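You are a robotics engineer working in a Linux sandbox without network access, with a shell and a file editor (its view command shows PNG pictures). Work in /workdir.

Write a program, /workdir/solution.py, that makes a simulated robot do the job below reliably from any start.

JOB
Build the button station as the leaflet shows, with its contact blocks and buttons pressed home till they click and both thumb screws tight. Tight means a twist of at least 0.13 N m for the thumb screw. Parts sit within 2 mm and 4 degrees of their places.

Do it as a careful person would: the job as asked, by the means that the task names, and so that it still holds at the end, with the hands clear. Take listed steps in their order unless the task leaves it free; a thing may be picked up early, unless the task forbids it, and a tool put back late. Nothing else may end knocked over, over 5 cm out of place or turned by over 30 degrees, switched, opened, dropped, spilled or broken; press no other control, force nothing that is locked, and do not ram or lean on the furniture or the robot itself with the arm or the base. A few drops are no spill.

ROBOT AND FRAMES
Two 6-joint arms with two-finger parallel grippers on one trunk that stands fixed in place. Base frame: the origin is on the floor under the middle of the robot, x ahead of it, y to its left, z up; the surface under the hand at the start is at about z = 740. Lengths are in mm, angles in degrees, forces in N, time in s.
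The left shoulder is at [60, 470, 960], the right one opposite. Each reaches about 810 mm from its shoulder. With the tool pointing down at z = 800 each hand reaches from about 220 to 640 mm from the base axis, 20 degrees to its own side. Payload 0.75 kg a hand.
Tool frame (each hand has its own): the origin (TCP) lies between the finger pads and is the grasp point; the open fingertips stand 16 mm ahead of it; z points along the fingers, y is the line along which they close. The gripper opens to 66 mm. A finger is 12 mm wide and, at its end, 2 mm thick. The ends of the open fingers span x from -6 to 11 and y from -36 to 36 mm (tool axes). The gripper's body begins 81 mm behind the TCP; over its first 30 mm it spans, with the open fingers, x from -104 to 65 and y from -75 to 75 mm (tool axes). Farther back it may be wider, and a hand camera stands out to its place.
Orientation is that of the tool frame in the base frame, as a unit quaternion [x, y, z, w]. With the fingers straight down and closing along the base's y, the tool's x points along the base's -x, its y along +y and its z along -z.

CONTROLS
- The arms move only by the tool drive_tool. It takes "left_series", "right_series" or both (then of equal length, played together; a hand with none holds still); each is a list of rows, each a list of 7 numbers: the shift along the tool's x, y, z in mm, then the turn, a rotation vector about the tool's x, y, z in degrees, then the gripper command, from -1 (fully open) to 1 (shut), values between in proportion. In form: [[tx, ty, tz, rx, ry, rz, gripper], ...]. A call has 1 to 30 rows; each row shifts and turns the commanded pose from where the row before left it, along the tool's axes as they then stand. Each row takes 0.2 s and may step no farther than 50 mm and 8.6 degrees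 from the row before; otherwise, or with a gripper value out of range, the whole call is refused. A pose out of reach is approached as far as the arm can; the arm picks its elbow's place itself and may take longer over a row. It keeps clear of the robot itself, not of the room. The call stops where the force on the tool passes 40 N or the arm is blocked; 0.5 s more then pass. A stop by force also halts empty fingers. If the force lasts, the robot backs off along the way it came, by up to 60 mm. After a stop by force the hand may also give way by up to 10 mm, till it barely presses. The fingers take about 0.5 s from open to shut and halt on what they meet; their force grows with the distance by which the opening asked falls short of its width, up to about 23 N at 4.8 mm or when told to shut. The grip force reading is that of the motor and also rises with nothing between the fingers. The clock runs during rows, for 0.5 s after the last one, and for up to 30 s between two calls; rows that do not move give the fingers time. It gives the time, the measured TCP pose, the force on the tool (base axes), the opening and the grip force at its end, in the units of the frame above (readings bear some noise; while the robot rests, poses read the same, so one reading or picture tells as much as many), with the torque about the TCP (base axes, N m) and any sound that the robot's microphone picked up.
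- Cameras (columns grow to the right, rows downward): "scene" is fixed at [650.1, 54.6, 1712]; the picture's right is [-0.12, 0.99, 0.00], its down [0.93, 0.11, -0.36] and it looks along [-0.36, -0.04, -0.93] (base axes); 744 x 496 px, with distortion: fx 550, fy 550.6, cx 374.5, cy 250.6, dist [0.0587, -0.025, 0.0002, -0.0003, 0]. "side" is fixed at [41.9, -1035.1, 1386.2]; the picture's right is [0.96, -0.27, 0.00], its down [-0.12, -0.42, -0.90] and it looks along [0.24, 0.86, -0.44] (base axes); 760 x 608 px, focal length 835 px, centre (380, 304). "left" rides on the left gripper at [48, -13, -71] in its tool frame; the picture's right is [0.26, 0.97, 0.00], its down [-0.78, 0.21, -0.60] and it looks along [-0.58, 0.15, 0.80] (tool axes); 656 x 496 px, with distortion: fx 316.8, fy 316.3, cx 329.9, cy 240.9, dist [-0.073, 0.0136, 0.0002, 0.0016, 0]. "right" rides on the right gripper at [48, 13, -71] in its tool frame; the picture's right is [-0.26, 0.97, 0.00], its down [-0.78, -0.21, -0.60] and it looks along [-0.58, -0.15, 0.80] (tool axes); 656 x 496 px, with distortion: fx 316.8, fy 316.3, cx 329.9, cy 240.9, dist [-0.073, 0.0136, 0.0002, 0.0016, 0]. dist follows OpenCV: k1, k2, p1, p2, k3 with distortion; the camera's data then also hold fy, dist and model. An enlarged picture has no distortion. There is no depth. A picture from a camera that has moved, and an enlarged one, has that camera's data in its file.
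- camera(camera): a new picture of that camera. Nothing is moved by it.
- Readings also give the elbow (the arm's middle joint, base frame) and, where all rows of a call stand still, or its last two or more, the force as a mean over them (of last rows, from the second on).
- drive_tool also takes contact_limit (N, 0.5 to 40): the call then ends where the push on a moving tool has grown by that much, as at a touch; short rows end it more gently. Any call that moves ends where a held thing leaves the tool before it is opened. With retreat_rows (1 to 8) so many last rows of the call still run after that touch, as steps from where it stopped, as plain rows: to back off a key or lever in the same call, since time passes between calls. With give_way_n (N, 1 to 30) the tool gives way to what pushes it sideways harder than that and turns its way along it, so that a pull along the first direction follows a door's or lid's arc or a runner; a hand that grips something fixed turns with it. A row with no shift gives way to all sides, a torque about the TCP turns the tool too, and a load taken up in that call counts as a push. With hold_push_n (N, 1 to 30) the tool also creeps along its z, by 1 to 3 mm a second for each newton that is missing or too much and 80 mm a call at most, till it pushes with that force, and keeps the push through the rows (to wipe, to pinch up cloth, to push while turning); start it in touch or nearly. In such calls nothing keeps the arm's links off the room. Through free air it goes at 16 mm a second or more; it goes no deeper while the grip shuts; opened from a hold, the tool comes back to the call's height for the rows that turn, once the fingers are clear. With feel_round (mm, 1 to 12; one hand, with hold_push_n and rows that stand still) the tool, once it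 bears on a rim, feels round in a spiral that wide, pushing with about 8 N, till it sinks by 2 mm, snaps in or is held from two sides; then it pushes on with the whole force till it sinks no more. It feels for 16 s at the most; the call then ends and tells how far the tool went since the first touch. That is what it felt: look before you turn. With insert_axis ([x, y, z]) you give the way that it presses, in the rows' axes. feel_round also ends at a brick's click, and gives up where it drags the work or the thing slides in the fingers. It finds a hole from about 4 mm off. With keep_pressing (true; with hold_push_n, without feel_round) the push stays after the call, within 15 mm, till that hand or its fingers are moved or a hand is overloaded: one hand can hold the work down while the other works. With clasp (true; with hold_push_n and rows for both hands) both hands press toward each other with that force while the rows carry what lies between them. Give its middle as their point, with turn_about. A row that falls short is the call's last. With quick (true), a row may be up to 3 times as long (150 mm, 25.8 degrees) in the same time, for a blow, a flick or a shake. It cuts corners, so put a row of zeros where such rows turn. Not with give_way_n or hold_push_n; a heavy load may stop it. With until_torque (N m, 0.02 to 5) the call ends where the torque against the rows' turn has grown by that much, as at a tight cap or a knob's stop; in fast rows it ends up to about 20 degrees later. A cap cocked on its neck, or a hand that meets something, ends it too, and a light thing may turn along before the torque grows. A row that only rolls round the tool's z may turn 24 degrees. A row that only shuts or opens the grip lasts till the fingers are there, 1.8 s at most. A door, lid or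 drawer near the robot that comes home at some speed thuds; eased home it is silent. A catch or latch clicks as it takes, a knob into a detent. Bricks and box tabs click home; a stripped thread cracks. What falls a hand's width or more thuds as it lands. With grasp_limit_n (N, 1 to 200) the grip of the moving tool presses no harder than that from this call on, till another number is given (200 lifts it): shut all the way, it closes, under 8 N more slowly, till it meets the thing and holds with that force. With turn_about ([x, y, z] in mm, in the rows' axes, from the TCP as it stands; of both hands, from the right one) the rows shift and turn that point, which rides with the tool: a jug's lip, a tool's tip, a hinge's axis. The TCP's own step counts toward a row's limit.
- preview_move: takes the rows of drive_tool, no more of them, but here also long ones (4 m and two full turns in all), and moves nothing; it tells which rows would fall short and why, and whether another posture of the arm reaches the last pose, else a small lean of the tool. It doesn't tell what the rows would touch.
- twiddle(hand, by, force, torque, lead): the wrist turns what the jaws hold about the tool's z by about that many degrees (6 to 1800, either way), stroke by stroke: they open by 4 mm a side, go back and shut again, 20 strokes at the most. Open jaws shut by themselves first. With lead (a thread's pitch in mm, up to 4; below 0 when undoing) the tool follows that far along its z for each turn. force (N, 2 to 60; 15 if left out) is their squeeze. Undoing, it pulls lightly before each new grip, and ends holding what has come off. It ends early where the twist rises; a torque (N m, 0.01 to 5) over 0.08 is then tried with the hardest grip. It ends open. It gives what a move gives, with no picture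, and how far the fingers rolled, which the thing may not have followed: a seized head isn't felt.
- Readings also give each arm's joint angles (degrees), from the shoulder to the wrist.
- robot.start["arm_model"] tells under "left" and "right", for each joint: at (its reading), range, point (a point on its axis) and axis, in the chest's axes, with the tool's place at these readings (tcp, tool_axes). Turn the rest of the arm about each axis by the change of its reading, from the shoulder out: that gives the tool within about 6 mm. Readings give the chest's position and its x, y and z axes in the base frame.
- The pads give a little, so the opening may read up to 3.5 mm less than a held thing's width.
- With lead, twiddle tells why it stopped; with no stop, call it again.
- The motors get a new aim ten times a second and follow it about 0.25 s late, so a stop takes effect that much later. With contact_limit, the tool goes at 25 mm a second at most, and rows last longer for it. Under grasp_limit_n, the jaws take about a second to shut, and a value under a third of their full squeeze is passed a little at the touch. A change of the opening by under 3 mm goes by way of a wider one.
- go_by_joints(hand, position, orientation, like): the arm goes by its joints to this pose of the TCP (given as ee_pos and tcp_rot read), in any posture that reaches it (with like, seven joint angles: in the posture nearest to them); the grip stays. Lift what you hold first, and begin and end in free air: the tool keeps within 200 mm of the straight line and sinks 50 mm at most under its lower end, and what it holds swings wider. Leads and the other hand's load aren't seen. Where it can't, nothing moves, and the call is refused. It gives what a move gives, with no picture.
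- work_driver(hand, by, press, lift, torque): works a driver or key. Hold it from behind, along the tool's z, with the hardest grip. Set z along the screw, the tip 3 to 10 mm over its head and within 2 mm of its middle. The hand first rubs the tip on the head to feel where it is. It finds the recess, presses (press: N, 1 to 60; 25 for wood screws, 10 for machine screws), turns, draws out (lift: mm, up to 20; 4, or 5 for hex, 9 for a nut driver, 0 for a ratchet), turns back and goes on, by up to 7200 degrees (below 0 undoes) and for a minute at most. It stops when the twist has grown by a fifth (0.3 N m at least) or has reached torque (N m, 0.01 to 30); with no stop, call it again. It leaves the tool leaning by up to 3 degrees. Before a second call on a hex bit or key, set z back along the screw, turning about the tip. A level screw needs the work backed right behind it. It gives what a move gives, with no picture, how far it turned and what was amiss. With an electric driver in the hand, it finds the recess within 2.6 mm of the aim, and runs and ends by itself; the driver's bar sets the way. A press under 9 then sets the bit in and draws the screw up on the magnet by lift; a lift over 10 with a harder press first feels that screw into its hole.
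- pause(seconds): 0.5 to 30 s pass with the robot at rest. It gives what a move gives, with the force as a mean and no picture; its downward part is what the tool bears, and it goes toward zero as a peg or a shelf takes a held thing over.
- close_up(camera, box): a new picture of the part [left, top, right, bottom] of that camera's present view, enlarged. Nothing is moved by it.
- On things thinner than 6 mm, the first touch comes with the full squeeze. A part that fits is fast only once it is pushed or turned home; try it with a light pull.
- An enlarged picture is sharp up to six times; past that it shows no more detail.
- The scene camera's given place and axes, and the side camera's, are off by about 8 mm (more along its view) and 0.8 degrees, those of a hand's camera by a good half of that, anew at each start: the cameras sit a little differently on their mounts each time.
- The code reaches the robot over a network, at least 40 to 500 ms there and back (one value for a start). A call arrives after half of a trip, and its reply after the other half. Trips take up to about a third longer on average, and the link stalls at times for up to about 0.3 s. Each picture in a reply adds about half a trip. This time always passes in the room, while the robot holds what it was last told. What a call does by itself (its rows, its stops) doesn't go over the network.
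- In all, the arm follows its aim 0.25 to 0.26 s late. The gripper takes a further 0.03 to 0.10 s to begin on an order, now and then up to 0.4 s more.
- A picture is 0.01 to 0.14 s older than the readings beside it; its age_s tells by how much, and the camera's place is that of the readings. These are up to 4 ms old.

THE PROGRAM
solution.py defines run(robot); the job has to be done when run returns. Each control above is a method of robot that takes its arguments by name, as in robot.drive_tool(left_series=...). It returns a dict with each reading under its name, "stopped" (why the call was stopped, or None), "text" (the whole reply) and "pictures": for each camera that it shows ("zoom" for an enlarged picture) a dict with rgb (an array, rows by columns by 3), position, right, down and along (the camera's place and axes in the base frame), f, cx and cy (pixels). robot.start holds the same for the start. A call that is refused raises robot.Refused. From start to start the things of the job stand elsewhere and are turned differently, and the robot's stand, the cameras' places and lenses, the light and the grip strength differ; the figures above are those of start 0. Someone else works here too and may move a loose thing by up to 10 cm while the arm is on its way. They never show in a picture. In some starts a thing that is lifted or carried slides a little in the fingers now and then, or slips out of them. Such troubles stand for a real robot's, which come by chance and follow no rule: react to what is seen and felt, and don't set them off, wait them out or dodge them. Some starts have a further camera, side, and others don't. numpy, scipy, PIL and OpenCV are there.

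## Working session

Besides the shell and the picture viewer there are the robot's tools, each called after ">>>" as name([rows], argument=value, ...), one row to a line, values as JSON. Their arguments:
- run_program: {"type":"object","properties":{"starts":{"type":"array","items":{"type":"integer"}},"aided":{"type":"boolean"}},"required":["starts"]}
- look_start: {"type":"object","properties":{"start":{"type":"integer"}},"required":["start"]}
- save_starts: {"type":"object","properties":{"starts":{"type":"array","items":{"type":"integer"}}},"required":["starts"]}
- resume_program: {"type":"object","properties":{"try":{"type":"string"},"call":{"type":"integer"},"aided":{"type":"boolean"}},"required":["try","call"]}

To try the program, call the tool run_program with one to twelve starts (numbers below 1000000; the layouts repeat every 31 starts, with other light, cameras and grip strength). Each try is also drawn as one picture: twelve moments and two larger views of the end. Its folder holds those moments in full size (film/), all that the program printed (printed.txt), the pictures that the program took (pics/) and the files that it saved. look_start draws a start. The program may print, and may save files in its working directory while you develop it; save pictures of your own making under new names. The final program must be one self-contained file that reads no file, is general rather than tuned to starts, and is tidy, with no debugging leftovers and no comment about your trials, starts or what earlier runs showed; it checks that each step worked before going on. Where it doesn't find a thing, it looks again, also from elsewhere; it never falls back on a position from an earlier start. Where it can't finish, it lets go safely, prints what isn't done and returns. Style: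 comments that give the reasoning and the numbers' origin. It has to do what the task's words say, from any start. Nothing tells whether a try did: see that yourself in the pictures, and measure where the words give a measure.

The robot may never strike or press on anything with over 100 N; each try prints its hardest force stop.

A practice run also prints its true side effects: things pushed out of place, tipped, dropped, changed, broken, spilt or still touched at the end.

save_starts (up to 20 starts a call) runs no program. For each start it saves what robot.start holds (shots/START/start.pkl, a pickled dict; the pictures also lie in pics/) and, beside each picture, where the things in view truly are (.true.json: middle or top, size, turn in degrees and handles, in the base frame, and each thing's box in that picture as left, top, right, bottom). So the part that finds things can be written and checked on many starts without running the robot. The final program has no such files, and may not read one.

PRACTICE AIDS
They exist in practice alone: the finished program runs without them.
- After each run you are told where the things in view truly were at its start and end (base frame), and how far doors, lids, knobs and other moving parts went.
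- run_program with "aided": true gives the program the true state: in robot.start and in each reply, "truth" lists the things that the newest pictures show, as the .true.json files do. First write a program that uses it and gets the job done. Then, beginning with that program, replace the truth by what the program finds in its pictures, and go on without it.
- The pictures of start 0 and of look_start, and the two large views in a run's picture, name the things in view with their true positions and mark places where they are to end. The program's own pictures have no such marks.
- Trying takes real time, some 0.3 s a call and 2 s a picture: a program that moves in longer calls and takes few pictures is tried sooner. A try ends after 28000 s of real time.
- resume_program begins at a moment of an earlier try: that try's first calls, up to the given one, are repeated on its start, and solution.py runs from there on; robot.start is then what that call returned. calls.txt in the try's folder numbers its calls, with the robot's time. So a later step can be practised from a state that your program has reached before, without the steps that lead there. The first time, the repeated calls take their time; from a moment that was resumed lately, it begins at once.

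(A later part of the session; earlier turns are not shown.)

```bash
cd /workdir; cat src/d_vision.py src/e_world.py
```

```text
# ----------------------------------------------------------------------------------------------
# Pictures, and fitting the shapes' edges to them
# ----------------------------------------------------------------------------------------------

class Picture:
    """A picture without distortion, its colours scaled by the camera's gain."""

    def __init__(self, data, gain=None):
        self.f, self.c = float(data["f"]), np.array([data["cx"], data["cy"]]) - 0.5
        self.told = pose(np.column_stack([data["right"], data["down"], data["along"]]),
                         data["position"])
        self.told[:3, :3] = Rotation.from_matrix(self.told[:3, :3]).as_matrix()
        self.pose = self.told
        rgb = np.asarray(data["rgb"], np.float32) / 255
        self.size = np.array(rgb.shape[1::-1])
        self.valid = np.ones(rgb.shape[:2], np.uint8)
        if "dist" in data:
            K = np.array([[self.f, 0, self.c[0]], [0, self.f, self.c[1]], [0, 0, 1]])
            lens = K * [[1, 1, 1], [1, data.get("fy", self.f) / self.f, 1], [1, 1, 1]]
            maps = cv2.initUndistortRectifyMap(lens, np.asarray(data["dist"], float), None, K,
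                                               tuple(self.size.tolist()), cv2.CV_32FC1)
            rgb = cv2.remap(rgb, *maps, cv2.INTER_CUBIC, borderMode=cv2.BORDER_REPLICATE)
            self.valid = cv2.remap(self.valid, *maps, cv2.INTER_NEAREST)
        self.raw = np.maximum(rgb, 0)
        self.set_gain(np.ones(3) if gain is None else gain)

    def set_gain(self, gain):
        self.gain = gain
        self.rgb = cv2.GaussianBlur(self.raw / gain.astype(np.float32), (0, 0), 0.7)

    def project(self, points):
        return points[..., :2] / np.maximum(points[..., 2:], 1.0) * self.f + self.c

    def pixel(self, points):
        return self.project(apply(inv(self.pose), points))

    def rays(self, uv):
        return np.concatenate([(uv - self.c) / self.f, np.ones_like(uv[..., :1])], -1)

    def contains(self, uv, margin=3):
        return np.all((uv > margin) & (uv < self.size - 1 - margin), -1)

    def at(self, uv, image=None):
        """Colours at pixel positions (rows by columns by 2)."""
        return cv2.remap(self.rgb if image is None else image, uv.astype(np.float32), None,
                         cv2.INTER_LINEAR, borderMode=cv2.BORDER_REPLICATE)

    def look(self, paint, normal):
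        """The colour to expect: the light comes from above, so sides are darker than tops."""
        shade = 0.65 + 0.35 * np.maximum(normal @ self.pose[2, :3], -0.4)
        return np.minimum(COLOURS[paint] * shade[..., None], 1 / self.gain)

    def draw(self, items, uv):
        """For a grid of pixels: the number of the item seen there, its paint and its normal."""
        _, owner, paint, normal = cast(items, self.rays(uv.reshape(-1, 2)))
        normal[owner < 0] = self.pose[2, :3]
        return owner.reshape(uv.shape[:2]), paint.reshape(uv.shape[:2]), normal.reshape(*uv.shape[:2], 3)

    def grid(self, step):
        return np.stack(np.meshgrid(*(np.arange(step / 2, n - 1, step) for n in self.size)), -1)

    def on_level(self, uv, z):
        """Where the rays through these pixels meet the height z; far off if they never do."""
        ways = self.rays(uv) @ self.pose[:3, :3].T
        return self.pose[:3, 3] + ways * (z - self.pose[2, 3]) / np.minimum(ways[..., 2:], -0.02)


def tint_and_shade(seen, expected):
    """The squared difference in tint, and the logarithm of the ratio of brightness."""
    seen, expected = seen + 0.06, expected + 0.06
    a, b = seen.sum(-1, keepdims=True), expected.sum(-1, keepdims=True)
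    off, to_grey = seen / a - expected / b, 1 / 3 - expected / b
    # Gloss makes a strong colour paler, by up to half the way to grey; that counts for less.
    strength = (to_grey ** 2).sum(-1) + 1e-6
    paler = np.clip((off * to_grey).sum(-1) / strength, 0, 0.5)
    return (off ** 2).sum(-1) - paler ** 2 * np.maximum(strength - 0.15 ** 2, 0), np.log(a / b)[..., 0]


def mismatch(seen, expected):
    """How unlike two colours are, in squared standard deviations.

    Shade changes brightness by a third or so, but hardly the shares of red, green and blue.
    """
    tint, shade = tint_and_shade(seen, expected)
    return tint / 0.05 ** 2 + shade ** 2 / 0.33 ** 2


class Edges:
    """Points on the visible edges of some items, with the colours expected on either side."""

    def __init__(self, picture, items, used, spacing):
        owners, local, ways, lines, count = [], [], [], [], 0
        for k in used:
            meshes, T = items[k]
            eye = inv(T)[:3, 3]
            for m in meshes:
                facing = ((eye - m.points[m.faces[:, 0]]) * m.normals).sum(1) > 0
                a, b = facing[m.edges[:, 2]], facing[m.edges[:, 3]]
                e = m.edges[np.where(a == b, a & m.sharp, ~m.hollow)]
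                p, way = m.points[e[:, 0]], m.points[e[:, 1]] - m.points[e[:, 0]]
                ends = apply(T, np.stack([p, p + way]))
                reach = np.maximum(ends[..., 2].mean(0), 60)
                length = norm(np.cross(unit(ends.mean(0)), ends[1] - ends[0]), axis=1)
                # Spread the points evenly along the edges laid end to end.
                run = np.r_[0, np.cumsum(length * picture.f / reach)]
                s = np.arange(spacing / 2, run[-1], spacing)
                i = np.searchsorted(run, s) - 1
                local.append(p[i] + way[i] * ((s - run[i]) / np.diff(run)[i])[:, None])
                ways.append(unit(way[i]))
                owners.append(np.full(len(i), k))
                lines.append(count + i)
                count += len(e)
        self.owner, self.local = np.concatenate(owners), np.vstack(local)
        points = self.points(items)
        uv = picture.project(points)
        way = unit(picture.project(self.points(items, np.vstack(ways) * 0.1)) - uv)
        keep = np.flatnonzero(picture.contains(uv, 5) & (points[:, 2] > 15))
        uv, z, across = uv[keep], points[keep, 2], way[keep, ::-1] * [1, -1]
        probes = np.vstack([uv - 1.8 * across, uv + 1.8 * across])
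        depth, owner, paint, normal = cast(items, picture.rays(probes))
        normal[owner < 0] = picture.pose[2, :3]
        sides = picture.look(paint, normal).reshape(2, -1, 3)
        depth, owner = depth.reshape(2, -1), owner.reshape(2, -1)
        # An edge is hidden if something else is nearer on one side, or its own item on both.
        nearer = depth < z - 1.5 - 4 * z / picture.f
        hidden = nearer.all(0) | (nearer & (owner != self.owner[keep])).any(0)
        step = sides[1] - sides[0]
        good = ~hidden & (norm(step, axis=1) > 0.12)
        # Which of two faces of one paint is the lighter depends on shadows.
        self.either = ((paint[:len(z)] == paint[len(z):]) & (owner[0] == owner[1]))[good]
        self.owner, self.local = self.owner[keep][good], self.local[keep][good]
        self.across, self.sides, self.step = across[good], sides[:, good], step[good]
        self.picture, self.depth, self.line = picture, z[good], np.concatenate(lines)[keep][good]

    def points(self, items, offset=0):
        T = np.array([item[1] for item in items])[self.owner]
        return np.einsum("nij,nj->ni", T[:, :3, :3], self.local + offset) + T[:, :3, 3]

    def pixels(self, items):
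        return self.picture.project(self.points(items))

    def match(self, uv, reach, tolerance):
        """Search across each edge for the step in colour; gives its offset and a weight."""
        s = np.arange(-reach - 4, reach + 5)
        line = uv[:, None] + s[:, None] * self.across[:, None]
        beside = self.across[:, None, ::-1] * [1.5, -1.5]
        colour = sum(self.picture.at(line + k * beside) for k in (-1, 0, 1)) / 3
        slope = np.einsum("nsc,nc->ns", colour[:, 2:] - colour[:, :-2], unit(self.step))
        slope = np.where(self.either[:, None], np.maximum(slope, -0.7 * slope), slope)
        before, here, after = slope[:, 2:-4], slope[:, 3:-3], slope[:, 4:-2]
        # The hand's shadow may dim both sides alike, to less than half.
        a, b = colour[:, 1:-7], colour[:, 7:-1]
        dim = np.clip((a + b).sum(-1) / self.sides.sum((0, 2))[:, None], 0.45, 1)[..., None]
        unlike = mismatch(a, dim * self.sides[0][:, None]) + mismatch(b, dim * self.sides[1][:, None])
        strength = np.clip(here / (0.2 * dim[..., 0] * norm(self.step, axis=1)[:, None] + 0.015), 0, 1)
        quality = strength ** 2 / (1 + (unlike / tolerance) ** 2) * ((here >= before) & (here > after))
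        quality *= self.picture.contains(line[:, 4:-4])
        merit = quality * np.sqrt(np.abs(here)) * np.exp(-(s[4:-4] / reach) ** 2)
        i, best = np.arange(len(uv)), merit.argmax(1)
        a, b, c = before[i, best], here[i, best], after[i, best]
        return s[4:-4][best] + 0.5 * (c - a) / np.maximum(2 * b - a - c, 1e-6), quality[i, best]


class Fit:
    """Finds n numbers x so that the items of place(x) line up with the pictures.

    place(x) gives for each picture a list of (meshes, pose in the camera's frame). The first
    `used` of them are fitted and the others only hide them or lie behind. x is scaled so that 1 is
    what each number may well be off by; that keeps what a picture cannot tell near its guess.
    """

    def __init__(self, pictures, place, n, used=1, spacing=7, tolerance=7, shared=0.0):
        self.pictures, self.place, self.used, self.spacing = pictures, place, used, spacing
        self.tolerance = tolerance      # of the colours' mismatch
        self.shared = shared            # how much of a point's variance its whole edge has in common
        self.x = np.zeros(n)
        self.support, self.count, self.information = 0.0, 0, np.eye(n)

    def edges(self, spacing):
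        return [Edges(p, items, range(self.used), spacing)
                for p, items in zip(self.pictures, self.place(self.x))]

    def linear(self, edges):
        """Where the edge points show, and how they move with x."""
        def pixels(x):
            return np.vstack([e.pixels(items) for e, items in zip(edges, self.place(x))])
        uv = pixels(self.x)
        return uv, np.stack([pixels(self.x + 0.01 * d) - uv for d in np.eye(len(self.x))], 2) * 100

    def search(self, rounds=5, tries=600):
        """For a poor guess: try many x on blurred gradients, narrowing round the best ones."""
        rng = np.random.default_rng(0)
        picture, spread = self.pictures[0], np.eye(len(self.x))
        for _ in range(rounds):
            e = self.edges(self.spacing * 2)[0]
            if len(e.owner) < 8:
                break
            uv, J = self.linear([e])
            pick = rng.permutation(len(uv))[:220]
            steps = rng.multivariate_normal(0 * self.x, spread, tries)
            moves = np.einsum("nik,tk->tni", J[pick], steps)
            blur = float(np.clip(0.25 * moves.std(), 1.0, 6.0))
            soft = cv2.GaussianBlur(picture.rgb, (0, 0), blur)
            spots = uv[pick] + moves
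            a, b = (picture.at(spots + k * 1.3 * blur * e.across[pick], soft) for k in (-1, 1))
            agree = np.clip(((b - a) * e.step[pick]).sum(-1) / (e.step[pick] ** 2).sum(-1), -0.1, 0.5)
            unlike = mismatch(a, e.sides[0, pick]) + mismatch(b, e.sides[1, pick])
            score = (agree / (1 + unlike / 10) * picture.contains(spots)).mean(1)
            score *= np.exp(-0.01 * ((self.x + steps) ** 2).sum(1))
            best = steps[np.argsort(-score)[:tries // 25]]
            self.x = self.x + best[:5].mean(0)
            spread = np.cov(best.T) + 0.1 * spread
        return self

    def refine(self, reaches=(10, 5, 3)):
        """Robust least squares on the edges found within a shrinking reach (pixels)."""
        for reach in reaches:
            edges = [e for e in self.edges(self.spacing)]
            self.count = sum(len(e.owner) for e in edges)
            if self.count < 6:
                self.support = 0.0
                break
            uv, J = self.linear(edges)
            parts = np.split(uv, np.cumsum([len(e.owner) for e in edges])[:-1])
            found = [e.match(p, reach, self.tolerance) for e, p in zip(edges, parts) if len(p)]
            offset, quality = (np.concatenate(v) for v in zip(*found))
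            A = np.einsum("ni,nik->nk", np.vstack([e.across for e in edges]), J)
            # An edge is good to half a pixel, and the shapes to a fifth of a millimetre.
            sigma = np.concatenate([np.hypot(0.5, 0.2 * e.picture.f / e.depth) for e in edges])
            line = np.concatenate([e.line for e in edges])
            _, starts, line = np.unique(line, return_index=True, return_inverse=True)
            step, scaled = 0 * self.x, A / sigma[:, None]
            for width in np.geomspace(reach, 1.5, 6):
                miss = offset - A @ step
                weight = quality / (1 + (miss / np.maximum(width, 1.5 * sigma)) ** 2) ** 2
                # Neighbouring points err alike, so each counts for a quarter only.
                w = 0.25 * weight[:, None]
                # And however many points an edge has, it may be off as a whole.
                common = (np.add.reduceat(self.shared * w * scaled, starts)
                          / (1 + np.add.reduceat(self.shared * w, starts)))
                W = ((scaled - common[line]) * w).T / sigma
                self.information = W @ A + np.eye(len(step))
                step = np.linalg.solve(self.information, W @ offset - self.x)
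            self.x = self.x + step
            self.support = float(weight.mean())
            self.detail = edges, uv + J @ step, offset - A @ step, weight
        return self


# ----------------------------------------------------------------------------------------------
# What is known of the room: where the board, the cameras and the hands truly are, and the parts
# ----------------------------------------------------------------------------------------------

class Part:
    def __init__(self, name, kind, colour):
        self.name, self.kind, self.colour = name, kind, colour
        self.meshes = kind.meshes[colour]
        self.pose = None        # where it lies loose, if that is known
        self.checked = False    # whether that pose comes from a close look
        self.sought = False     # whether it has been looked for everywhere, in vain
        self.seat = None        # its pose in the station's frame, once it is there
        self.presses = 0        # how often it has been pressed there with the fingertips
        self.clicked = self.done = False

    @property
    def centre(self):
        return apply(self.pose, self.kind.centre)


class World:
    """The arms' readings are off by a fixed angle at each joint, the cameras sit askew and the
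    board lies loose. All of that is one state x with covariance P, which every picture of the
    board narrows, as in a Kalman filter."""

    BOARD, BASE, SCENE = slice(0, 3), slice(3, 6), slice(6, 12)
    JOINTS = {"left": slice(12, 18), "right": slice(24, 30)}
    MOUNT = {"left": slice(18, 24), "right": slice(30, 36)}
    # Standard deviations at the start. The base has under a millimetre of play in its cleats.
    ARM_DOUBT = [1.0, 0.45, 0.45, 2.6, 1.5, 2.6, 3.5, 3.5, 6, 0.35, 0.35, 0.35]
    DOUBT = np.r_[15, 15, 1.5, 0.4, 0.4, 0.2, 6, 6, 6, 0.6, 0.6, 0.6, ARM_DOUBT, ARM_DOUBT]
    JITTER = np.array([0.25, 0.25, 0.25, 0.06, 0.06, 0.06])     # of a hand's camera, each picture

    def __init__(self, robot):
        self.robot, self.gains = robot, {}
        self.gaps, self.postures = {}, {}       # each hand's opening and each arm's joint readings
        self.looked = {}        # the readings at each hand's last picture
        self.x, self.P = np.zeros(36), np.diag(self.DOUBT ** 2)
        self.leaflet = None
        self.table = np.zeros(2)    # where the board first lay, from which the table's edges are reckoned
        self.empty = []         # where a part seemed to lie, but a close look showed none
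        self.heard = ""         # the sounds during the present step
        self.blocks = [Part(f"{c} contact block", BLOCK, c) for c in SLOT_Y]
        self.cover = Part("cover", COVER, "cover")
        self.screws = [Part(f"{n} thumb screw", SCREW, "black") for n in ("first", "second")]
        self.buttons = [Part(f"{c} button", MUSHROOM if c == "red" else BUTTON, c) for c in SLOT_Y]
        self.parts = [*self.blocks, self.cover, *self.screws, *self.buttons]

    def board(self, x=None):
        v = (self.x if x is None else x)[self.BOARD]
        return pose(rot(Z * v[2]), [v[0], v[1], 0])

    def station(self, x=None):
        v = (self.x if x is None else x)[self.BASE]
        return self.board(x) @ pose(rot(Z * v[2]), STATION + [v[0], v[1], 0])

    def on_table(self, points, margin=0):
        x, y = np.moveaxis(points[..., :2] - self.table, -1, 0)
        return (x > TABLE_EDGE + margin) & (np.abs(y) < TABLE_SIDE - margin)

    def mount(self, side, x=None):
        return MOUNT[side] @ twist((self.x if x is None else x)[self.MOUNT[side]])

    def camera(self, picture, x):
        side = picture.camera
        if side == "scene":
            return nudge(picture.told, x[self.SCENE])
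        return forward(side, picture.q + x[self.JOINTS[side]]) @ self.mount(side, x)

    def fixed(self, x=None):
        """The board, the base and what is built into it, as (meshes, pose)."""
        S = self.station(x)
        return ([(BOARD, self.board(x)), (BASE, S)]
                + [(p.meshes, S @ p.seat) for p in self.parts if p.seat is not None])

    def loose(self, but=None):
        return ([(p.meshes, p.pose) for p in self.parts if p.pose is not None and p is not but]
                + [(LEAFLET, T) for T in [self.leaflet] if T is not None])

    def fingers(self, picture, x=None):
        """What shows of the robot, in the camera's frame; of a hand, first its two wedges."""
        if picture.camera == "scene":
            return [(meshes, inv(picture.pose) @ links(side, q + self.x[self.JOINTS[side]])[k])
                    for side, q in self.postures.items() for k, meshes in LIMBS.items()]
        T = inv(self.mount(picture.camera, x))
        return [(FINGERS[s][k], T @ shift(Y * s * picture.gap / 2)) for k in (0, 1) for s in (1, -1)]

    def backdrop(self, picture, things):
        C = inv(picture.pose)
        return self.fingers(picture) + [(meshes, C @ T) for meshes, T in things]

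    def shoot(self, camera, box=None):
        reply = (self.robot.camera(camera=camera) if box is None
                 else self.robot.close_up(camera=camera, box=[int(v) for v in box]))
        return self.develop(camera, reply["pictures"][camera if box is None else "zoom"])

    def develop(self, camera, data):
        picture = Picture(data, self.gains.get(camera))
        picture.camera = camera
        if camera in SIDE:
            picture.q = inverse(camera, picture.told @ inv(MOUNT[camera]))
            picture.gap = self.gaps[camera]
        picture.pose = self.camera(picture, self.x)
        return picture

    def balance(self, picture):
        """Take the camera's brightness and colour cast from the blue mat."""
        uv = picture.grid(9)
        _, paint, _ = picture.draw(self.backdrop(picture, self.fixed()), uv)
        seen = picture.at(uv, picture.raw)[paint == MATERIALS.index("mat")]
        seen = seen[(seen[:, 2] > 1.15 * seen[:, 0]) & (seen[:, 2] > 0.2)]
        if len(seen) > 60:
            self.gains[picture.camera] = np.median(seen, 0) / PAINT["mat"]
            picture.set_gain(self.gains[picture.camera])

    def loosen(self, part, doubt):
        self.P[part, part] += np.diag(np.square(doubt))

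    def learn(self, picture, search=False, fingers=False, held=None):
        """Fit the state to the edges of the fixed things, or of the fingers.

        Gives the share of those edges that were found, and 0 if the fit is not to be believed.
        """
        jitter = self.JITTER * (0.1 if picture.camera == "scene" else 1)
        if picture.camera in SIDE and not fingers:
            # The joints' errors change with posture and load, the more the farther the arm has gone.
            moved = norm(picture.q - self.looked.get(picture.camera, picture.q))
            self.loosen(self.JOINTS[picture.camera], np.full(6, 0.03 + 0.001 * min(moved, 150)))
            self.looked[picture.camera] = picture.q
        L = np.linalg.cholesky(self.P)
        others = self.loose()

        def place(z):
            x = self.x + L @ z[:36]
            C = inv(self.camera(picture, x) @ twist(z[36:] * jitter))
            own = self.fingers(picture, x) + ([held] if held else [])
            room = [(meshes, C @ T) for meshes, T in self.fixed(x) + others]
            return [own + room if fingers else room + own]

        fit = Fit([picture], place, 42, 2 if fingers else len(self.fixed()), spacing=8, shared=0.5)
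        (fit.search() if search else fit).refine((12, 8, 5, 3) if search else (14, 7, 4, 3))
        good = fit.support > 0.3 and fit.count > (130 if search and not fingers else 15) and fit.x @ fit.x < 40
        self.last_fit = fit
        if good:
            self.x = self.x + L @ fit.x[:36]
            self.P = L @ inv(fit.information)[:36, :36] @ L.T + 1e-8 * np.eye(36)
            picture.pose = self.camera(picture, self.x) @ twist(fit.x[36:] * jitter)
        return fit.support * good

    def find_fingers(self, picture):
        """A camera is off most along its view, and a fit from too far off catches one finger only."""
        x, P, tries = self.x, self.P, []
        for along in (0, 7, -7, 14, -14):
            self.x, self.P = x + along * np.eye(36)[self.MOUNT[picture.camera]][2], P
            tries.append((self.learn(picture, search=True, fingers=True), self.x, self.P))
        support, *best = max(tries, key=lambda t: t[0])
        self.x, self.P = best if support > 0.45 else (x, P)
        return support > 0.45

    def find_board(self, picture):
        """The mat is the one large blue patch on the grey table."""
        step = 5
        x, y = np.meshgrid(np.arange(190, 800, step), np.arange(-700, 700, step))
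        uv = picture.pixel(np.stack([x, y, 0 * x + BOARD_Z], -1))
        seen, inside = picture.at(uv, picture.raw) + 0.03, picture.contains(uv)
        blue = np.log(seen[..., 2] / seen[..., 0])
        blue = np.clip(blue - np.percentile(blue[inside], 35), 0, 0.25) - 0.125
        share = cv2.blur(blue * inside, tuple((2 * BOARD_HALF / step).astype(int).tolist()),
                         borderType=cv2.BORDER_CONSTANT)
        self.x[self.BOARD] = x.flat[share.argmax()], y.flat[share.argmax()], 0
        self.loosen(self.BOARD, self.DOUBT[self.BOARD])
        self.balance(picture)
        return self.learn(picture, search=True)

    def find_leaflet(self, picture):
        """Slide and turn the leaflet behind the board till its red dots fall on red."""
        red = np.maximum(picture.rgb[..., 0] - picture.rgb[..., 1:].max(-1) - 0.08, 0)
        scale = picture.f / (picture.pose[2, 3] - TABLE_Z)
        best = np.r_[self.x[0] + 205, self.x[1], 0]
        for reach, blur in (([45, 180, 14], 7), ([8, 9, 2.5], 3)):
            tries = best + reach * np.stack(np.meshgrid(
                *(np.linspace(-1, 1, n) for n in (15, 55, 15))), -1).reshape(225, 55, 3)
            a = np.radians(tries[..., 2])
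            soft = cv2.GaussianBlur(red, (0, 0), blur * scale)
            score = sum(np.sqrt(picture.at(picture.pixel(np.stack(
                [tries[..., 0] + u * np.cos(a) - v * np.sin(a), tries[..., 1] + u * np.sin(a) + v * np.cos(a),
                 0 * a + TABLE_Z + w], -1)), soft)) for u, v, w in LEAFLET_DOTS)
            best = tries.reshape(-1, 3)[score.argmax()]
        self.leaflet = pose(rot(Z * best[2]), [best[0], best[1], TABLE_Z])
```

```bash
cd /workdir; cat src/f_find.py
```

```text
# ----------------------------------------------------------------------------------------------
# Finding parts: draw each way a part can lie, and keep what explains the picture best
# ----------------------------------------------------------------------------------------------

def ground(things, point):
    """The height of whatever a part would rest on at this point; none rests on the leaflet."""
    above = inv(pose(rot(180 * X), [*point[:2], 1000]))
    depth = cast([(meshes, above @ T) for meshes, T in things if meshes is not LEAFLET], Z[None])[0]
    # The board's border is too narrow to bear a part that does not rest on the mat as well.
    return TABLE_Z if depth[0] > 999 - TABLE_Z else max(round(1000 - depth[0], 1), BOARD_Z)


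class Patch:
    """The pixels of a grid, and how badly the known things explain each of them."""

    def __init__(self, world, picture, uv, things):
        self.picture, self.uv, self.things, self.board = picture, uv, things, world.board()
        self.items = world.backdrop(picture, things)
        owner, self.paint, normal = picture.draw(self.items, uv)
        self.seen = picture.at(uv)
        # Nothing shows behind a finger or the leaflet, and the table's edge ends the search.
        self.free = (picture.contains(uv, 1) & ((owner < 0) | (owner >= len(world.fingers(picture))))
                     & (self.paint != MATERIALS.index("paper")))
        self.on_table = world.on_table(picture.on_level(uv, TABLE_Z + 10))
        tint, shade = tint_and_shade(self.seen, picture.look(self.paint, normal))
        # Table and mat are each as bright as their lighter half is hereabouts.
        plain = np.zeros_like(self.free)
        for name in ("table", "mat"):
            mine = (self.paint == MATERIALS.index(name)) & self.free & self.on_table
            if (mine & (tint < 0.05 ** 2)).sum() > 40:
                shade[mine] -= np.percentile(shade[mine & (tint < 0.05 ** 2)], 60)
            plain |= mine
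        self.plain, self.tint, self.shade = plain, tint, shade
        lit = (shade / np.where(plain, 0.09, 0.22)) ** 2
        shadow = np.where(shade < 0, 2.5 + (np.minimum(shade + 0.5, 0) / 0.15) ** 2, 99)
        self.cost = np.minimum(tint / np.where(plain, 0.025, 0.05) ** 2 + np.minimum(lit, shadow), 10)
        self.cost = np.where(self.on_table, self.cost, np.minimum(self.cost, 3))
        self.maps = {}

    def gain(self, paint, top):
        """For each pixel: how much better this paint explains it than the known things do."""
        if (paint, top) not in self.maps:
            name = MATERIALS[paint]
            expected = np.minimum(COLOURS[paint] * (1.0 if top else 0.7), 1 / self.picture.gain)
            tint, shade = tint_and_shade(self.seen, expected)
            # Metal mirrors anything; coloured plastic fades in highlights.
            spread = 0.45 if name == "steel" else 0.17 if name in ("white", "cover") and top else 0.3
            fade = 0.04 if np.ptp(COLOURS[paint]) < 0.1 else 0.075
            cost = tint / fade ** 2 + (shade / spread) ** 2 + 2 * np.log(spread / 0.12)
            self.maps[paint, top] = ((self.cost - np.minimum(cost, 10)) * self.free).astype(np.float32)
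        return self.maps[paint, top]

    def layers(self, meshes, T, hiding=()):
        """A part as masks, one for each paint on its tops and on its sides."""
        owner, paint, normal = self.picture.draw([(meshes, inv(self.picture.pose) @ T), *hiding], self.uv)
        label = np.where(owner == 0, 2 * paint + (normal @ self.picture.pose[2, :3] > 0.5), -1)
        return {divmod(int(k), 2): label == k for k in np.unique(label) if k >= 0}


class Sighting:
    """A part of some kind and colour at a pose, fitted to one picture."""

    def __init__(self, patch, kind, colour, T):
        self.patch, self.kind, self.colour, self.pose = patch, kind, colour, T
        self.score = self.support = 0.0

    @property
    def centre(self):
        return apply(self.pose, self.kind.centre)

    @property
    def plain(self):
        """Stains, lettering and shadows may have a part's colour, but not its edges."""
        return self.score > 25 and self.support > 0.24

    def refine(self, lift=0.3, tilt=0.5, sunk=False):
        """Fit the edges, with that much doubt about height and tilt, and weigh the evidence.

        sunk: whether it sticks in something that hides a piece of it.
        """
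        patch, kind, meshes = self.patch, self.kind, self.kind.meshes[self.colour]
        picture, start = patch.picture, self.pose @ shift(kind.centre)
        C, doubt = inv(picture.pose), np.array([2.5, 2.5, lift, tilt, tilt, 7])
        scale = picture.f / norm(start[:3, 3] - picture.pose[:3, 3])

        def moved(x):
            return nudge(start, x * doubt) @ shift(-kind.centre)

        fit = Fit([picture], lambda x: [[(meshes, C @ moved(x))] + patch.items], 6,
                  spacing=max(3, 2 * scale))
        if kind is COVER:
            fit.search(3, 200)
        fit.refine([max(3, int(mm * scale)) for mm in ((4, 4, 2, 1) if tilt > 2 else (3, 1.5, 1))])
        found = Sighting(patch, kind, self.colour, moved(fit.x))
        layers = patch.layers(meshes, found.pose, patch.items * sunk)
        area = sum(patch.gain(*key)[mask].sum() for key, mask in layers.items())
        step = norm(patch.uv[0, 1] - patch.uv[0, 0]) / scale
        found.support, found.fit = fit.support, fit
        found.area = area * step ** 2
        found.edge = (fit.support - 0.25) * fit.count * fit.spacing / scale
        found.score = found.area / 40 + found.edge - fit.x @ fit.x / 2
        # A fit that is free to tilt always gains a little, so it has to gain clearly.
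        found.score -= (6 + 0.12 * abs(found.edge)) * (tilt > 2)
        return found

    def settle(self):
        """A picture hardly tells how far off a part is; but it neither hovers nor sinks in."""
        points, sight = apply(self.pose, self.kind.points), self.centre - self.patch.picture.pose[:3, 3]
        under = points[norm((points - self.centre)[:, :2], axis=1) < 25]
        gap = under[:, 2].min() - ground(self.patch.things, self.centre)
        if abs(gap) > 1.5 and self.kind is not COVER:
            self.pose = shift(-sight * gap / sight[2]) @ self.pose
        # One that overhangs the board's edge looks much like one on the table that reaches into it.
        local = apply(inv(self.patch.board) @ self.pose, self.kind.points)
        if (np.abs(local) < [*(BOARD_HALF - 2.5), BOARD_Z - 5]).all(1).any():
            self.score *= 0.85
        return self


def patch_round(world, picture, point, half, things):
    scale = picture.f / norm(point - picture.pose[:3, 3])
    s = np.linspace(-half, half, 91) * scale
    return Patch(world, picture, picture.pixel(point) + np.stack(np.meshgrid(s, s), -1), things)


def placings(world, kind, uv, picture, things):
    """The ways in which a part seen at this pixel may lie."""
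    spot = picture.on_level(uv, BOARD_Z + 12)
    local = apply(inv(world.board()), spot)[:2]
    inset = BOARD_HALF - np.abs(local)
    levels = {z for z, may in ((BOARD_Z, inset.min() > -12), (TABLE_Z, inset.min() < 8)) if may}
    # One that has slipped out of the jaws may also lie in the base or on the cover.
    for z in BOARD_Z + np.array([FLOOR, RIM, COVER_TOP - LEDGE, COVER_TOP]):
        level = ground(things, picture.on_level(uv, z + 12))
        levels |= {level} if level > BOARD_Z + 2 and abs(level - z) < 9 else set()
    turns = [rot(Z * yaw) @ rot(v) for v, period in kind.rests
             for yaw in range(0, period, 10 if kind in (SCREW, COVER) else 20)]
    ways = [(R, z) for R in turns for z in levels]
    if kind is BLOCK and -28 < inset.min() < 5:
        # A block may stand on the table with one end up on the board's edge.
        outward = np.eye(3)[inset.argmin()] * np.sign(local[inset.argmin()])
        ways += [(rot(np.cross(Z, outward) * 21) @ R, TABLE_Z) for R in turns[:27]]
    for R, z in ways:
        height = apply(kind.resting(R, spot[:2], z), kind.centre)[2]
        yield kind.resting(R, picture.on_level(uv, height)[:2], z)


def lodged(world, patch, part, seat, heights):
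    """The best sighting of a part at its seat or that much higher; a button may also jam askew."""
    def best(poses, tilt):
        return max((Sighting(patch, part.kind, part.colour, world.station() @ T).refine(2, tilt, True)
                    for T in poses), key=lambda f: f.score)

    found = best([shift(height * Z) @ seat for height in heights], 1.9)
    if found.support < 0.4 and part in world.buttons:
        # The higher side of its stem's end is then level with the cover.
        askew = best([seat @ shift(STEM * Z) @ turn(yaw * Z) @ turn(tilt * Y) @ shift(-tilt / 5 * Z)
                      for tilt in (14, 28) for yaw in range(0, 360, 45)], 7)
        return askew if askew.support > found.support + 0.1 else found
    return found


def identify(world, picture, point, kinds, things, reach=14, expected=None):
    """Sightings of these kinds within reach (mm) of a point, the best first.

    expected: a colour and a pose that are worth trying in any case.
    """
    half = max(kind.radius for kind in kinds) + reach + 3
    patch, uv = patch_round(world, picture, point, half, things), picture.pixel(point)
    n, step = int(np.ceil(reach / half * 45)), patch.uv[0, 1, 0] - patch.uv[0, 0, 0]
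    guesses = []
    for kind in kinds:
        stand_in = MATERIALS.index(next(iter(kind.meshes)))
        for T in placings(world, kind, uv, picture, things):
            layers = patch.layers(kind.shape, T)
            if not layers:
                continue
            u, v, w, h = cv2.boundingRect(np.any(list(layers.values()), 0)[n:-n, n:-n].astype(np.uint8))
            masks = {key: m[n + v:n + v + h, n + u:n + u + w].astype(np.float32) for key, m in layers.items()}

            def slide(paint, top, mask):
                return cv2.matchTemplate(patch.gain(paint, top)[v:v + h + 2 * n, u:u + w + 2 * n],
                                         mask, cv2.TM_CCORR)

            shared = sum(slide(*key, m) for key, m in masks.items() if key[0] != stand_in)
            for colour in kind.meshes:
                total = shared + sum(slide(MATERIALS.index(colour), key[1], m)
                                     for key, m in masks.items() if key[0] == stand_in)
                _, best, _, at = cv2.minMaxLoc(total)
                centre = apply(T, kind.centre)
                moved = picture.on_level(uv + (np.array(at) - n) * step, centre[2]) - centre
                guesses.append((best * (half / 45) ** 2, kind, colour, shift(moved) @ T))
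    guesses.sort(key=lambda g: -g[0])
    # Only the best few unlike guesses are worth fitting.
    found = []
    for area, kind, colour, T in guesses:
        if len(found) == 8 or area < 0.6 * guesses[0][0] - 500:
            break
        alike = [f for f in found if (f.kind, f.colour) == (kind, colour)]
        if len(alike) < 4 and all(norm(f.pose[:3, 2] - T[:3, 2]) > 0.3 or abs(f.pose[2, 3] - T[2, 3]) > 5
                                  or not kind.round and abs(f.pose[:3, 0] @ T[:3, 0]) < 0.85 for f in alike):
            found.append(Sighting(patch, kind, colour, T))
    if expected:
        found.append(Sighting(patch, kinds[0], *expected))
    found = sorted((f.refine() for f in found), key=lambda f: -f.score)
    # A part may be propped on something, unless it stands on a round end.
    found += [f.refine(2.5, 7) for f in found[:2]
              if not (f.kind is COVER and f.support > 0.5 or f.kind.round and abs(f.pose[2, 2]) > 0.99)]
    found = [f.settle() for f in found]
    for button in world.buttons if world.cover.done else []:
        seat = shift([0, SLOT_Y[button.colour], COVER_TOP - STEM])
        top = picture.pixel(apply(world.station() @ seat, 25 * Z))
        if button.kind in kinds and button.seat is None and norm(top - uv) < 2 * n * step:
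            found.append(lodged(world, patch, button, seat, range(0, 13, 3)))
            # One that seems to stand on the cover so near its hole would have fallen in.
            found[-1].score *= 1.25
    return sorted(found, key=lambda f: -f.score)


def seeds(world, picture, things):
    """Points at which something shows that the known things do not explain, the plainest first."""
    scale = picture.f / norm(picture.on_level(picture.size / 2, TABLE_Z) - picture.pose[:3, 3])
    uv = picture.grid(max(2.0, 2.2 * scale))
    patch = Patch(world, picture, uv, things)
    # The light changes across a whole picture, so here brightness counts against the surroundings.
    around = cv2.medianBlur(np.clip(patch.shade * 100 + 128, 0, 255).astype(np.uint8), 31) / 100 - 1.28
    shade = patch.shade - np.where(patch.plain, around, 0)
    odd = np.minimum(patch.tint / 0.04 ** 2 + (shade / np.where(shade > 0, 0.1, 0.25)) ** 2, 8)
    odd = np.where(patch.plain, odd, np.maximum(patch.cost - 4, 0)) * patch.free * patch.on_table
    # Opening takes out lines and lettering, which are thinner than any part.
    odd = cv2.morphologyEx(odd.astype(np.float32), cv2.MORPH_OPEN, np.ones((3, 3), np.uint8))
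    odd = cv2.GaussianBlur(odd, (0, 0), 3)
    peaks = (odd == cv2.dilate(odd, np.ones((11, 11), np.uint8))) & (odd > 1.5)
    return picture.on_level(uv[peaks][np.argsort(-odd[peaks])], BOARD_Z + 12)


def find_cover(world, picture, things):
    """The cover is known by its yellow ring; wood and brass are far less yellow."""
    spot = picture.on_level(picture.size / 2, TABLE_Z)
    uv = picture.grid(max(2.0, 3 * picture.f / norm(spot - picture.pose[:3, 3])))
    patch = Patch(world, picture, uv, things)
    yellow = (patch.seen[..., :2].min(-1) - patch.seen[..., 2] > 0.35) & patch.free & patch.on_table
    yellow = cv2.GaussianBlur(yellow.astype(np.float32), (0, 0), 5)
    if yellow.max() < 0.1:
        return []
    at = uv.reshape(-1, 2)[yellow.argmax()]
    return identify(world, picture, picture.on_level(at, BOARD_Z + 35), [COVER], things, 9)


def share_out(world, pictures, parts):
    """Search the pictures for these parts, and give each the place that suits it best.

    An upturned button hides its colour, and gets the one that is left over.
    """
    things, places = world.fixed() + world.loose(), []
    kinds = list({part.kind: None for part in parts if part.kind is not COVER})
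    for picture in pictures if parts else []:
        if world.cover in parts:
            places.append(find_cover(world, picture, things))
        for point in seeds(world, picture, things) if kinds else []:
            known = [k for k, found in enumerate(places) if found and norm((found[0].centre - point)[:2]) < 22]
            margin = 22 * picture.f / norm(point - picture.pose[:3, 3])
            if any(places[k][0].support > 0.5 for k in known) or not picture.contains(picture.pixel(point), margin):
                continue
            found = [f for f in identify(world, picture, point, kinds, things) if f.plain
                     and (picture.camera in SIDE or all(norm(f.centre - p) > 25 for p in world.empty))]
            same = [f for f in places if f and found and norm((f[0].centre - found[0].centre)[:2]) < 16]
            if same:
                same[0][:] = sorted(same[0] + found, key=lambda f: -f.score)
            else:
                places.append(found)
    best = [[next((f for f in found if f.plain and (f.kind, f.colour) == (p.kind, p.colour)), None)
             for p in parts] for found in places]
    scores = np.reshape([[f.score if f else 0 for f in row] for row in best], (len(places), len(parts)))
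    for i, j in zip(*linear_sum_assignment(-scores)):
        if best[i][j]:
            parts[j].pose = best[i][j].pose
```

```bash
cd /workdir; cat src/g_plan.py
```

```text
# ----------------------------------------------------------------------------------------------
# Planning: which hand takes a part how, and whether it must be set down and taken anew on the way
# ----------------------------------------------------------------------------------------------

def shell(x, y, z, spacing=16):
    """Points on the outside of a box given by its three ranges."""
    axes = [np.linspace(a, b, int(np.ceil((b - a) / spacing)) + 1) for a, b in (x, y, z)]
    points = np.stack(np.meshgrid(*axes), -1).reshape(-1, 3)
    return points[((points == points.min(0)) | (points == points.max(0))).any(1)]


# The hand in its tool frame: the fingers' rail, the two camera mounts and the wrist.
BODY = np.vstack([shell((-37, 37), (-75, 75), (-111, -81)), shell((-104, -37), (-28, 28), (-125, -93)),
                  shell((37, 65), (-28, 28), (-111, -70)), shell((-45, 45), (-45, 45), (-245, -111), 23)])
CORNERS = BODY[ConvexHull(BODY).vertices]
# One finger: its wedge, from the tip (s = 0) to 51 mm behind it, and the block behind that.
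WEDGE = np.array([[x, y, 16 - 51 * s] for s in (0, 0.1, 0.2, 0.32, 0.45, 0.6, 0.8, 1)
                  for x in np.linspace(-1.8 - 18.2 * s, 8.2 + 10.1 * s, 3 + int(4 * s))
                  for y in (5.1 * s, 1.8 + 22.7 * s)])
TIP, HEEL = WEDGE[WEDGE[:, 2] > 8], shell((-34, 34), (6, 33), (-80, -54), 14)
PLATFORM = [box(90, 640, 0, 833, "black", 90 * X)]
PADS = np.array([3.2, 0, 11])       # where the pads bear on a part
OPEN, FINGER_END = 66.0, 16.0
PLAY = 11.0         # by how much the jaws stand wider than a part when they pass over it


def both_fingers(points, gap):
    side = points + np.multiply.outer(gap / 2, Y)[..., None, :]
    return np.concatenate([side, side * [1, -1, 1]], -2)


class Terrain:
    """The height of everything but one part, on a grid. As nothing overhangs, a hand that is
    clear somewhere can also get there straight from above."""

    CELL, CORNER = 2.0, np.array([0.0, -800.0])

    def __init__(self, world, but=None):
        self.bare = np.full((800, 480), TABLE_Z, np.float32)
        faces = [face for meshes, T in world.fixed() + world.loose(but) + [(PLATFORM, np.eye(4))]
                 for m in meshes for face in apply(T, m.points)[m.faces[m.normals @ T[2, :3] > 0.01]]]
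        for face in sorted(faces, key=lambda f: f[:, 2].max()):
            corners = np.round((face[:, :2] - self.CORNER) / self.CELL * 16).astype(np.int32)
            cv2.fillConvexPoly(self.bare, corners, max(TABLE_Z, face[:, 2].max()), shift=4)
        # Past the table's ends there is other furniture, such as a chair with its back.
        self.bare[np.abs(self.CORNER[1] + self.CELL * np.arange(800) - world.table[1]) > TABLE_SIDE + 120] = 900
        self.fine, self.wide, self.coarse = (cv2.dilate(self.bare, self.disc(mm)) for mm in (2, 6, 10))
        self.on_table = world.on_table

    def disc(self, radius):
        return cv2.getStructuringElement(cv2.MORPH_ELLIPSE, (2 * int(radius / self.CELL) + 1,) * 2)

    def at(self, heights, points):
        i = np.round((points[..., :2] - self.CORNER) / self.CELL).astype(np.int32)
        return heights[np.clip(i[..., 1], 0, 799), np.clip(i[..., 0], 0, 479)]

    def clearance(self, heights, poses, points):
        """For each pose: how high above the heights the lowest of these points is."""
        placed = apply_all(poses, points)
        return (placed[..., 2] - self.at(heights, placed)).min(1)

    def headroom(self, poses, gap, load=()):
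        """The same for a hand under way, which allows for a part that is not where it is thought."""
        points = np.vstack([BODY, both_fingers(WEDGE, gap), both_fingers(HEEL, gap), *load])
        return self.clearance(np.maximum(self.coarse, BOARD_Z + 32), poses, points)

    def spots(self):
        """Level places, and the room (mm) round each; roomy ones that both hands reach come first."""
        step = cv2.morphologyEx(self.bare, cv2.MORPH_GRADIENT, np.ones((3, 3), np.uint8))
        x, y = np.meshgrid(*(c + self.CELL * np.arange(n) for c, n in zip(self.CORNER, self.bare.shape[::-1])))
        level = (step < 1) & (self.bare < BOARD_Z + 1) & self.on_table(np.dstack([x, y]), 12)
        room = np.minimum(cv2.distanceTransform(level.astype(np.uint8), cv2.DIST_L2, 5) * self.CELL, 50)
        far = np.hypot(x - shoulder("left")[0], np.abs(y) + shoulder("left")[1])
        merit = np.where((room > 19) & (x < 620) & (np.abs(y) < 480), room - far / 8 + 200, 0)
        found = []
        while merit.max() > 0 and len(found) < 64:
            k = merit.argmax()
            found.append((np.array([x.flat[k], y.flat[k], self.bare.flat[k]]), room.flat[k]))
            merit[np.hypot(x - x.flat[k], y - y.flat[k]) < 42] = 0
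        return found


def strain(q):
    """What a posture costs: more toward a stretched elbow, a straight wrist or a joint's end."""
    margin = np.minimum(q - Q_LOW, Q_HIGH - q).min(-1)
    cost = sum(np.maximum(easy - value, 0) / 5
               for value, easy in ((q[..., 2], 32), (q[..., 4], 26), (margin, 16)))
    return np.where((q[..., 2] > 19) & (q[..., 4] > 9) & (margin > 5), cost, np.inf)


TRANSFER_COST, MAKESHIFT_COST = 9.0, 6.0


def holds(width, point, past, cost, fitting=None, way=0 * Z, pitches=range(-180, 180, 5)):
    """Ways to hold a part, at each pitch about the jaws' line: the tool's pose in the part's frame,
    the width between the jaws, and what it costs for carrying and for putting the part in.

    point lies between the pads, and the fingertips reach `past` it. way turns the jaws' line from
    the part's y. Without `fitting`, a hold only serves to get the part somewhere better.
    """
    return [(shift(point) @ turn(way) @ turn(Y * (180 + pitch)) @ shift([-PADS[0], 0, past - 16]),
             width, cost, fitting(pitch) if fitting else np.inf) for pitch in pitches]


def upright(pitch):
    """A part that is pressed in with a slanted hand would pivot between the pads."""
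    return (pitch / 10) ** 2 if abs(pitch) <= 20 else np.inf


def slanted(pitch):
    """A screw goes in best with its shaft slanting toward the hand's camera, which sees the tip."""
    if not 30 <= abs(pitch) <= 65:
        return np.inf
    return abs(pitch + 48) / 8 if pitch < 0 else 2 + abs(pitch - 55) / 10


def anyhow(pitch):
    return (pitch / 15) ** 2


def makeshifts(*kinds):
    """Holds for a part in a tight corner: (width, height on the axis, way, depths, step of pitch)."""
    return [hold for width, z, way, depths, step in kinds for k, past in enumerate(depths)
            for hold in holds(width, z * Z, past, MAKESHIFT_COST + 3 * k, None, way, range(-180, 180, step))]


GRASPS = {
    # Across the width, the length or the height; or by opposite edges.
    BLOCK: (holds(17.8, 20 * Z, 7, 0, upright) + holds(17.8, 15 * Z, 4, 1, upright)
            + holds(34, 15 * Z, 4, 1, upright, 90 * Z) + holds(30.6, 15.3 * Z, 4, 4, way=90 * X)
            + makeshifts((34, 15, 90 * Z, [-2], 5), (30.6, 15.3, 90 * X, [-2], 5),
                         *((38.4, 15, a * Z, [2], 5) for a in (62.4, -62.4)),
                         *((43.7, 13.8, rotvec(rot(a * Y) @ rot(90 * Z)), [3, -2], 5) for a in (39, -39)))),
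    # Held by its bezel, a button goes home with the fingertips still above the cover.
    # Otherwise by the stem, or end to end.
    BUTTON: (holds(28.8, 18.5 * Z, 3, 0, upright)
             + makeshifts((21.6, 7, 0 * X, [3], 5), (29, 14.5, 90 * X, [1, -4], 360))),
    MUSHROOM: (holds(35.6, 27 * Z, 4, 0, lambda pitch: 2 * upright(pitch))
               + makeshifts((21.4, 7, 0 * X, [3], 5), (37, 18.5, 90 * X, [3, -2], 360))),
    # By the head; otherwise by the shaft, or by the head's faces or opposite rims.
    SCREW: (holds(19.5, 52 * Z, 4, 0, slanted) + holds(19.5, 52 * Z, 1.5, 2, slanted)
            + makeshifts((4.4, 10, 0 * X, [3], 10), (4.4, 32, 0 * X, [3], 10), (15.8, 49.9, 90 * X, [-2.7], 360),
                         (11.8, 51.9, 90 * X, [-6], 360), (22.8, 51.9, 31 * X, [3, 0.5], 10))),
    COVER: [hold for spin in (90, 270) for y in (0, 14, -14, 28, -28)
            for hold in holds(58, [0, y, 24], 6, (y / 12) ** 2, anyhow, spin * Z, range(-35, 36, 5))],
}
# How a part may be set down between two holds. One that lies upside down in a far corner is first
# brought nearer as it is.
STAGING = {BLOCK: [0 * X, 90 * X, 90 * Y, 180 * X], BUTTON: [0 * Y, 74 * Y, 90 * Y, 180 * Y],
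           MUSHROOM: [0 * Y, 71 * Y, 90 * Y, 163 * Y], SCREW: [90 * Y, 180 * Y], COVER: [0 * Y]}


class Move:
    """One hand takes the part with the tool at `take`, holds it at `grasp` and puts it at `goal`."""

    def __init__(self, side, width, take, grasp, goal, final):
        self.side, self.width, self.take, self.grasp = side, width, take, grasp
        self.goal, self.final = goal, final


class Planner:
    """Finds the cheapest chain of moves that brings a part to its seat, and gives the first.

    holder: the arm that has the part already, if any.
    """

    def __init__(self, world, part, holder=None):
        self.world, self.part, self.kind, self.holder = world, part, part.kind, holder
        self.terrain = Terrain(world, part)
        rows = GRASPS[self.kind]
        if holder:
            # A hold will do for putting the part in if it is much like one that is known to.
            known = np.array([row[0] for row in rows]) @ shift(PADS)
            unlike = np.abs(self.kind.spins[:, None] @ known - holder.hold @ shift(PADS))
            unlike = (norm(unlike[..., :3, :], axis=-2) @ [12, 12, 12, 1]).min(0)
            fitting = min(row[3] + off if off < 11 else np.inf for row, off in zip(rows, unlike))
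            rows = rows + [(holder.hold, holder.gap + 1, 0, fitting)]
        self.grasps, self.widths, self.costs, self.fitting = map(np.array, zip(*rows))

    def cost(self, side, tools, widths, final=False):
        """What each of these tool poses costs; infinite where the arm or the room forbids it.

        final: the part goes into the station there, so the elbow keeps some bend for corrections.
        """
        offsets, terrain = self.world.x[World.JOINTS[side]], self.terrain
        cost = strain(inverse(side, tools) - offsets - 12 * final * np.eye(6)[2])
        cost += 1.5 * (np.degrees(np.arccos(np.clip(-tools[:, 2, 2], -1, 1))) / 45) ** 2
        if final and self.kind is SCREW:
            # The screw's own hole is half hidden; it is placed by the others, as seen from 40 mm higher.
            holes = [[0, y, COVER_TOP - 40] for y in (*SLOT_Y.values(), *SCREW_Y)]
            seen = apply_all(inv(tools @ MOUNT[side]), apply(self.world.station(), holes))
            cost += 0.8 * (np.abs(seen[..., :2]) > seen[..., 2:] * HALF_VIEW).any(-1).sum(-1)
        possible = np.flatnonzero(np.isfinite(cost))
        for k in np.array_split(possible, len(possible) // 2000 + 1):
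            cost[k] += np.where((inverse(side, shift(45 * Z) @ tools[k])[:, 4] > 3)
                                & (terrain.clearance(terrain.coarse, tools[k], CORNERS) > 4), 0, np.inf)
            k = k[np.isfinite(cost[k])]
            gaps = np.minimum(widths + PLAY, OPEN)
            jaws = np.concatenate([both_fingers(TIP, widths[k]), both_fingers(WEDGE, gaps[k])], 1)
            tight, roomy = (terrain.clearance(h, tools[k], jaws) for h in (terrain.fine, terrain.wide))
            # As a last resort a fingertip may graze something, for the arm is soft.
            cost[k] += np.where(tight > -2, 2.5 * (roomy < 0) + 6 * np.maximum(0.9 - tight, 0), np.inf)
            k = k[np.isfinite(cost[k])]
            room = np.minimum(terrain.clearance(terrain.coarse, tools[k], BODY),
                              terrain.clearance(terrain.wide, tools[k], both_fingers(HEEL, gaps[k])))
            cost[k] += np.where(room > 4, np.maximum(20 - room, 0) / 5, np.inf)
        return cost

    def table(self, poses, slant, final=False):
        """The least cost for each pose of the part, hand and grasp, and the spin that has it.

        Only tools that point downward come into question, with jaws that slant less than given.
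        """
        spun = poses[:, None] @ self.kind.spins
        up = np.einsum("psi,gij->jpsg", spun[:, :, 2, :3], self.grasps[:, :3, 1:3])
        p, s, g = np.nonzero((up[1] < -0.7 + 0.55 * slant) & (np.abs(up[0]) < slant))
        costs = np.full((len(poses), 2, len(self.grasps), len(self.kind.spins)), np.inf, np.float32)
        for hand, side in enumerate(SIDE):
            costs[p, hand, g, s] = (self.cost(side, spun[p, s] @ self.grasps[g], self.widths[g], final)
                                    + 8 * np.abs(up[0, p, s, g]))
        return costs.min(3), costs.argmin(3)

    def stages(self, spots):
        """Poses in which the part could lie there clear of everything, and what each costs."""
        kind, terrain = self.kind, self.terrain
        turns = [rot(Z * yaw) @ rot(rest) for rest in STAGING[kind]
                 for yaw in range(0, 1 if kind.round and rest[1] in (0, 180) else 360, 20)]
        low, high = kind.points.min(0), kind.points.max(0)
        poses = np.array([kind.resting(R, spot[:2] + (R @ (kind.centre - (low + high) / 2))[:2], spot[2])
                          for spot, _ in spots for R in turns])
        under = apply_all(poses, shell(*zip(low, high), 8))
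        level = np.ptp(np.c_[terrain.at(terrain.fine, under), terrain.at(terrain.bare, under)], axis=1) < 1
        level &= terrain.on_table(under, 15).all(1)
        # A round part on its side may roll a little.
        rolls = kind.round & (np.abs(poses[:, 2, 2]) < 0.7)
        costs = np.repeat([(50 - room) / 15 for _, room in spots], len(turns)) * (1 + rolls)
        return poses[level], costs[level]

    def takes(self, skews, failed):
        """What it costs to take the part with each hand and grasp, and where the tool then is.

        At the edge of its reach a hand may have to take a part askew; the jaws then turn it.
        """
        kind, centre = self.kind, self.part.pose @ shift(self.kind.centre)
        between = (0, 7.5) if kind.round else (0,)
        poses = np.array([nudge(centre, np.r_[0, 0, 0, v]) @ turn(a * Z) @ shift(-kind.centre)
                          for v in skews for a in between])
        costs, spin = self.table(poses, 0.55)
        costs += np.repeat([v.any() * (TRANSFER_COST + norm(v) / 3) for v in skews], len(between))[:, None, None]
        tools = poses[:, None, None] @ kind.spins[spin] @ self.grasps
        for move in failed:
            hand = list(SIDE).index(move.side)
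            costs[:, hand] += 5 * (np.abs(tools[:, hand] - move.take)[..., :3, :3].max((2, 3)) < 0.3)
        return costs.min(0), np.take_along_axis(tools, costs.argmin(0)[None, ..., None, None], 0)[0]

    def start(self, failed=()):
        if self.holder:
            costs = np.full((2, len(self.grasps)), np.inf)
            costs[list(SIDE).index(self.holder.side), -1] = 0
            return costs, np.tile(self.holder.tool, (*costs.shape, 1, 1))
        costs, tools = self.takes([0 * Z], failed)
        if (costs + self.costs).min() > TRANSFER_COST + 3 and self.kind is not COVER:
            rolls = [0 * X] + [12 * v for v in (X, -X, Y, -Y)] * (self.kind is BLOCK)
            costs, tools = self.takes([yaw * Z + roll for yaw in range(-24, 25, 8) for roll in rolls], failed)
        return costs, tools

    def next_move(self, seat, failed=(), away_from=None):
        """failed: moves that went wrong; the like of them cost more. Gives None if there is no way.

        With away_from, the part is only to be set down somewhere, clear of those points.
        """
        first, tools = self.start(failed)
        # Makeshift holds are only for the first move, and the best few of them are enough.
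        dear = (first + self.costs).min(0)
        keep = (self.costs < MAKESHIFT_COST) | (np.argsort(np.argsort(dear)) < 24) & np.isfinite(dear)
        self.grasps, self.widths, self.costs, self.fitting = (
            v[keep] for v in (self.grasps, self.widths, self.costs, self.fitting))
        first, tools = first[:, keep], tools[:, keep]
        again = np.where(self.costs < MAKESHIFT_COST, 0, np.inf)
        if self.holder:
            again[-1] = np.inf
        poses, extra = seat[None], np.zeros(1)
        table, spin = self.table(poses, 0.55, final=True)
        table += self.fitting
        if not np.isfinite(first).any():
            return None
        spots, moves = None, 1
        while True:
            # value[i]: the cost of getting from pose i to the seat, which is pose 0.
            value = np.r_[0, np.full(len(poses) - 1, np.inf)]
            for _ in range(4):
                onward = (table + value[:, None, None]).min(0) + self.costs + again
                value[1:] = TRANSFER_COST + extra[1:] + (table[1:] + onward).min((1, 2))
            if away_from is not None:
                outline = apply_all(poses, shell(*zip(self.kind.points.min(0), self.kind.points.max(0))))
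                near = KDTree(np.array(away_from)[:, :2]).query(outline[..., :2])[0].min(1)
                value = np.where((near > 18) & (value > 0), value + np.maximum(40 - near, 0) / 4, np.inf)
            total = first + table + value[:, None, None] + self.costs
            # More places to set it down are tried as long as the best way is a dear one.
            if total.min() < TRANSFER_COST * moves or spots == []:
                break
            spots = self.terrain.spots() if spots is None else spots
            (stages, dear), spots, moves = self.stages(spots[:8]), spots[8:], moves + 1
            more = (stages, dear, *self.table(stages, 0.2))
            poses, extra, table, spin = (np.concatenate(v) for v in zip((poses, extra, table, spin), more))
        if not np.isfinite(total.min()):
            return None
        k, hand, g = np.unravel_index(total.argmin(), total.shape)
        move = Move(list(SIDE)[hand], self.widths[g], tools[hand, g], self.grasps[g],
                    poses[k] @ self.kind.spins[spin[k, hand, g]], k == 0)
        move.total = total.min()
        return move
```

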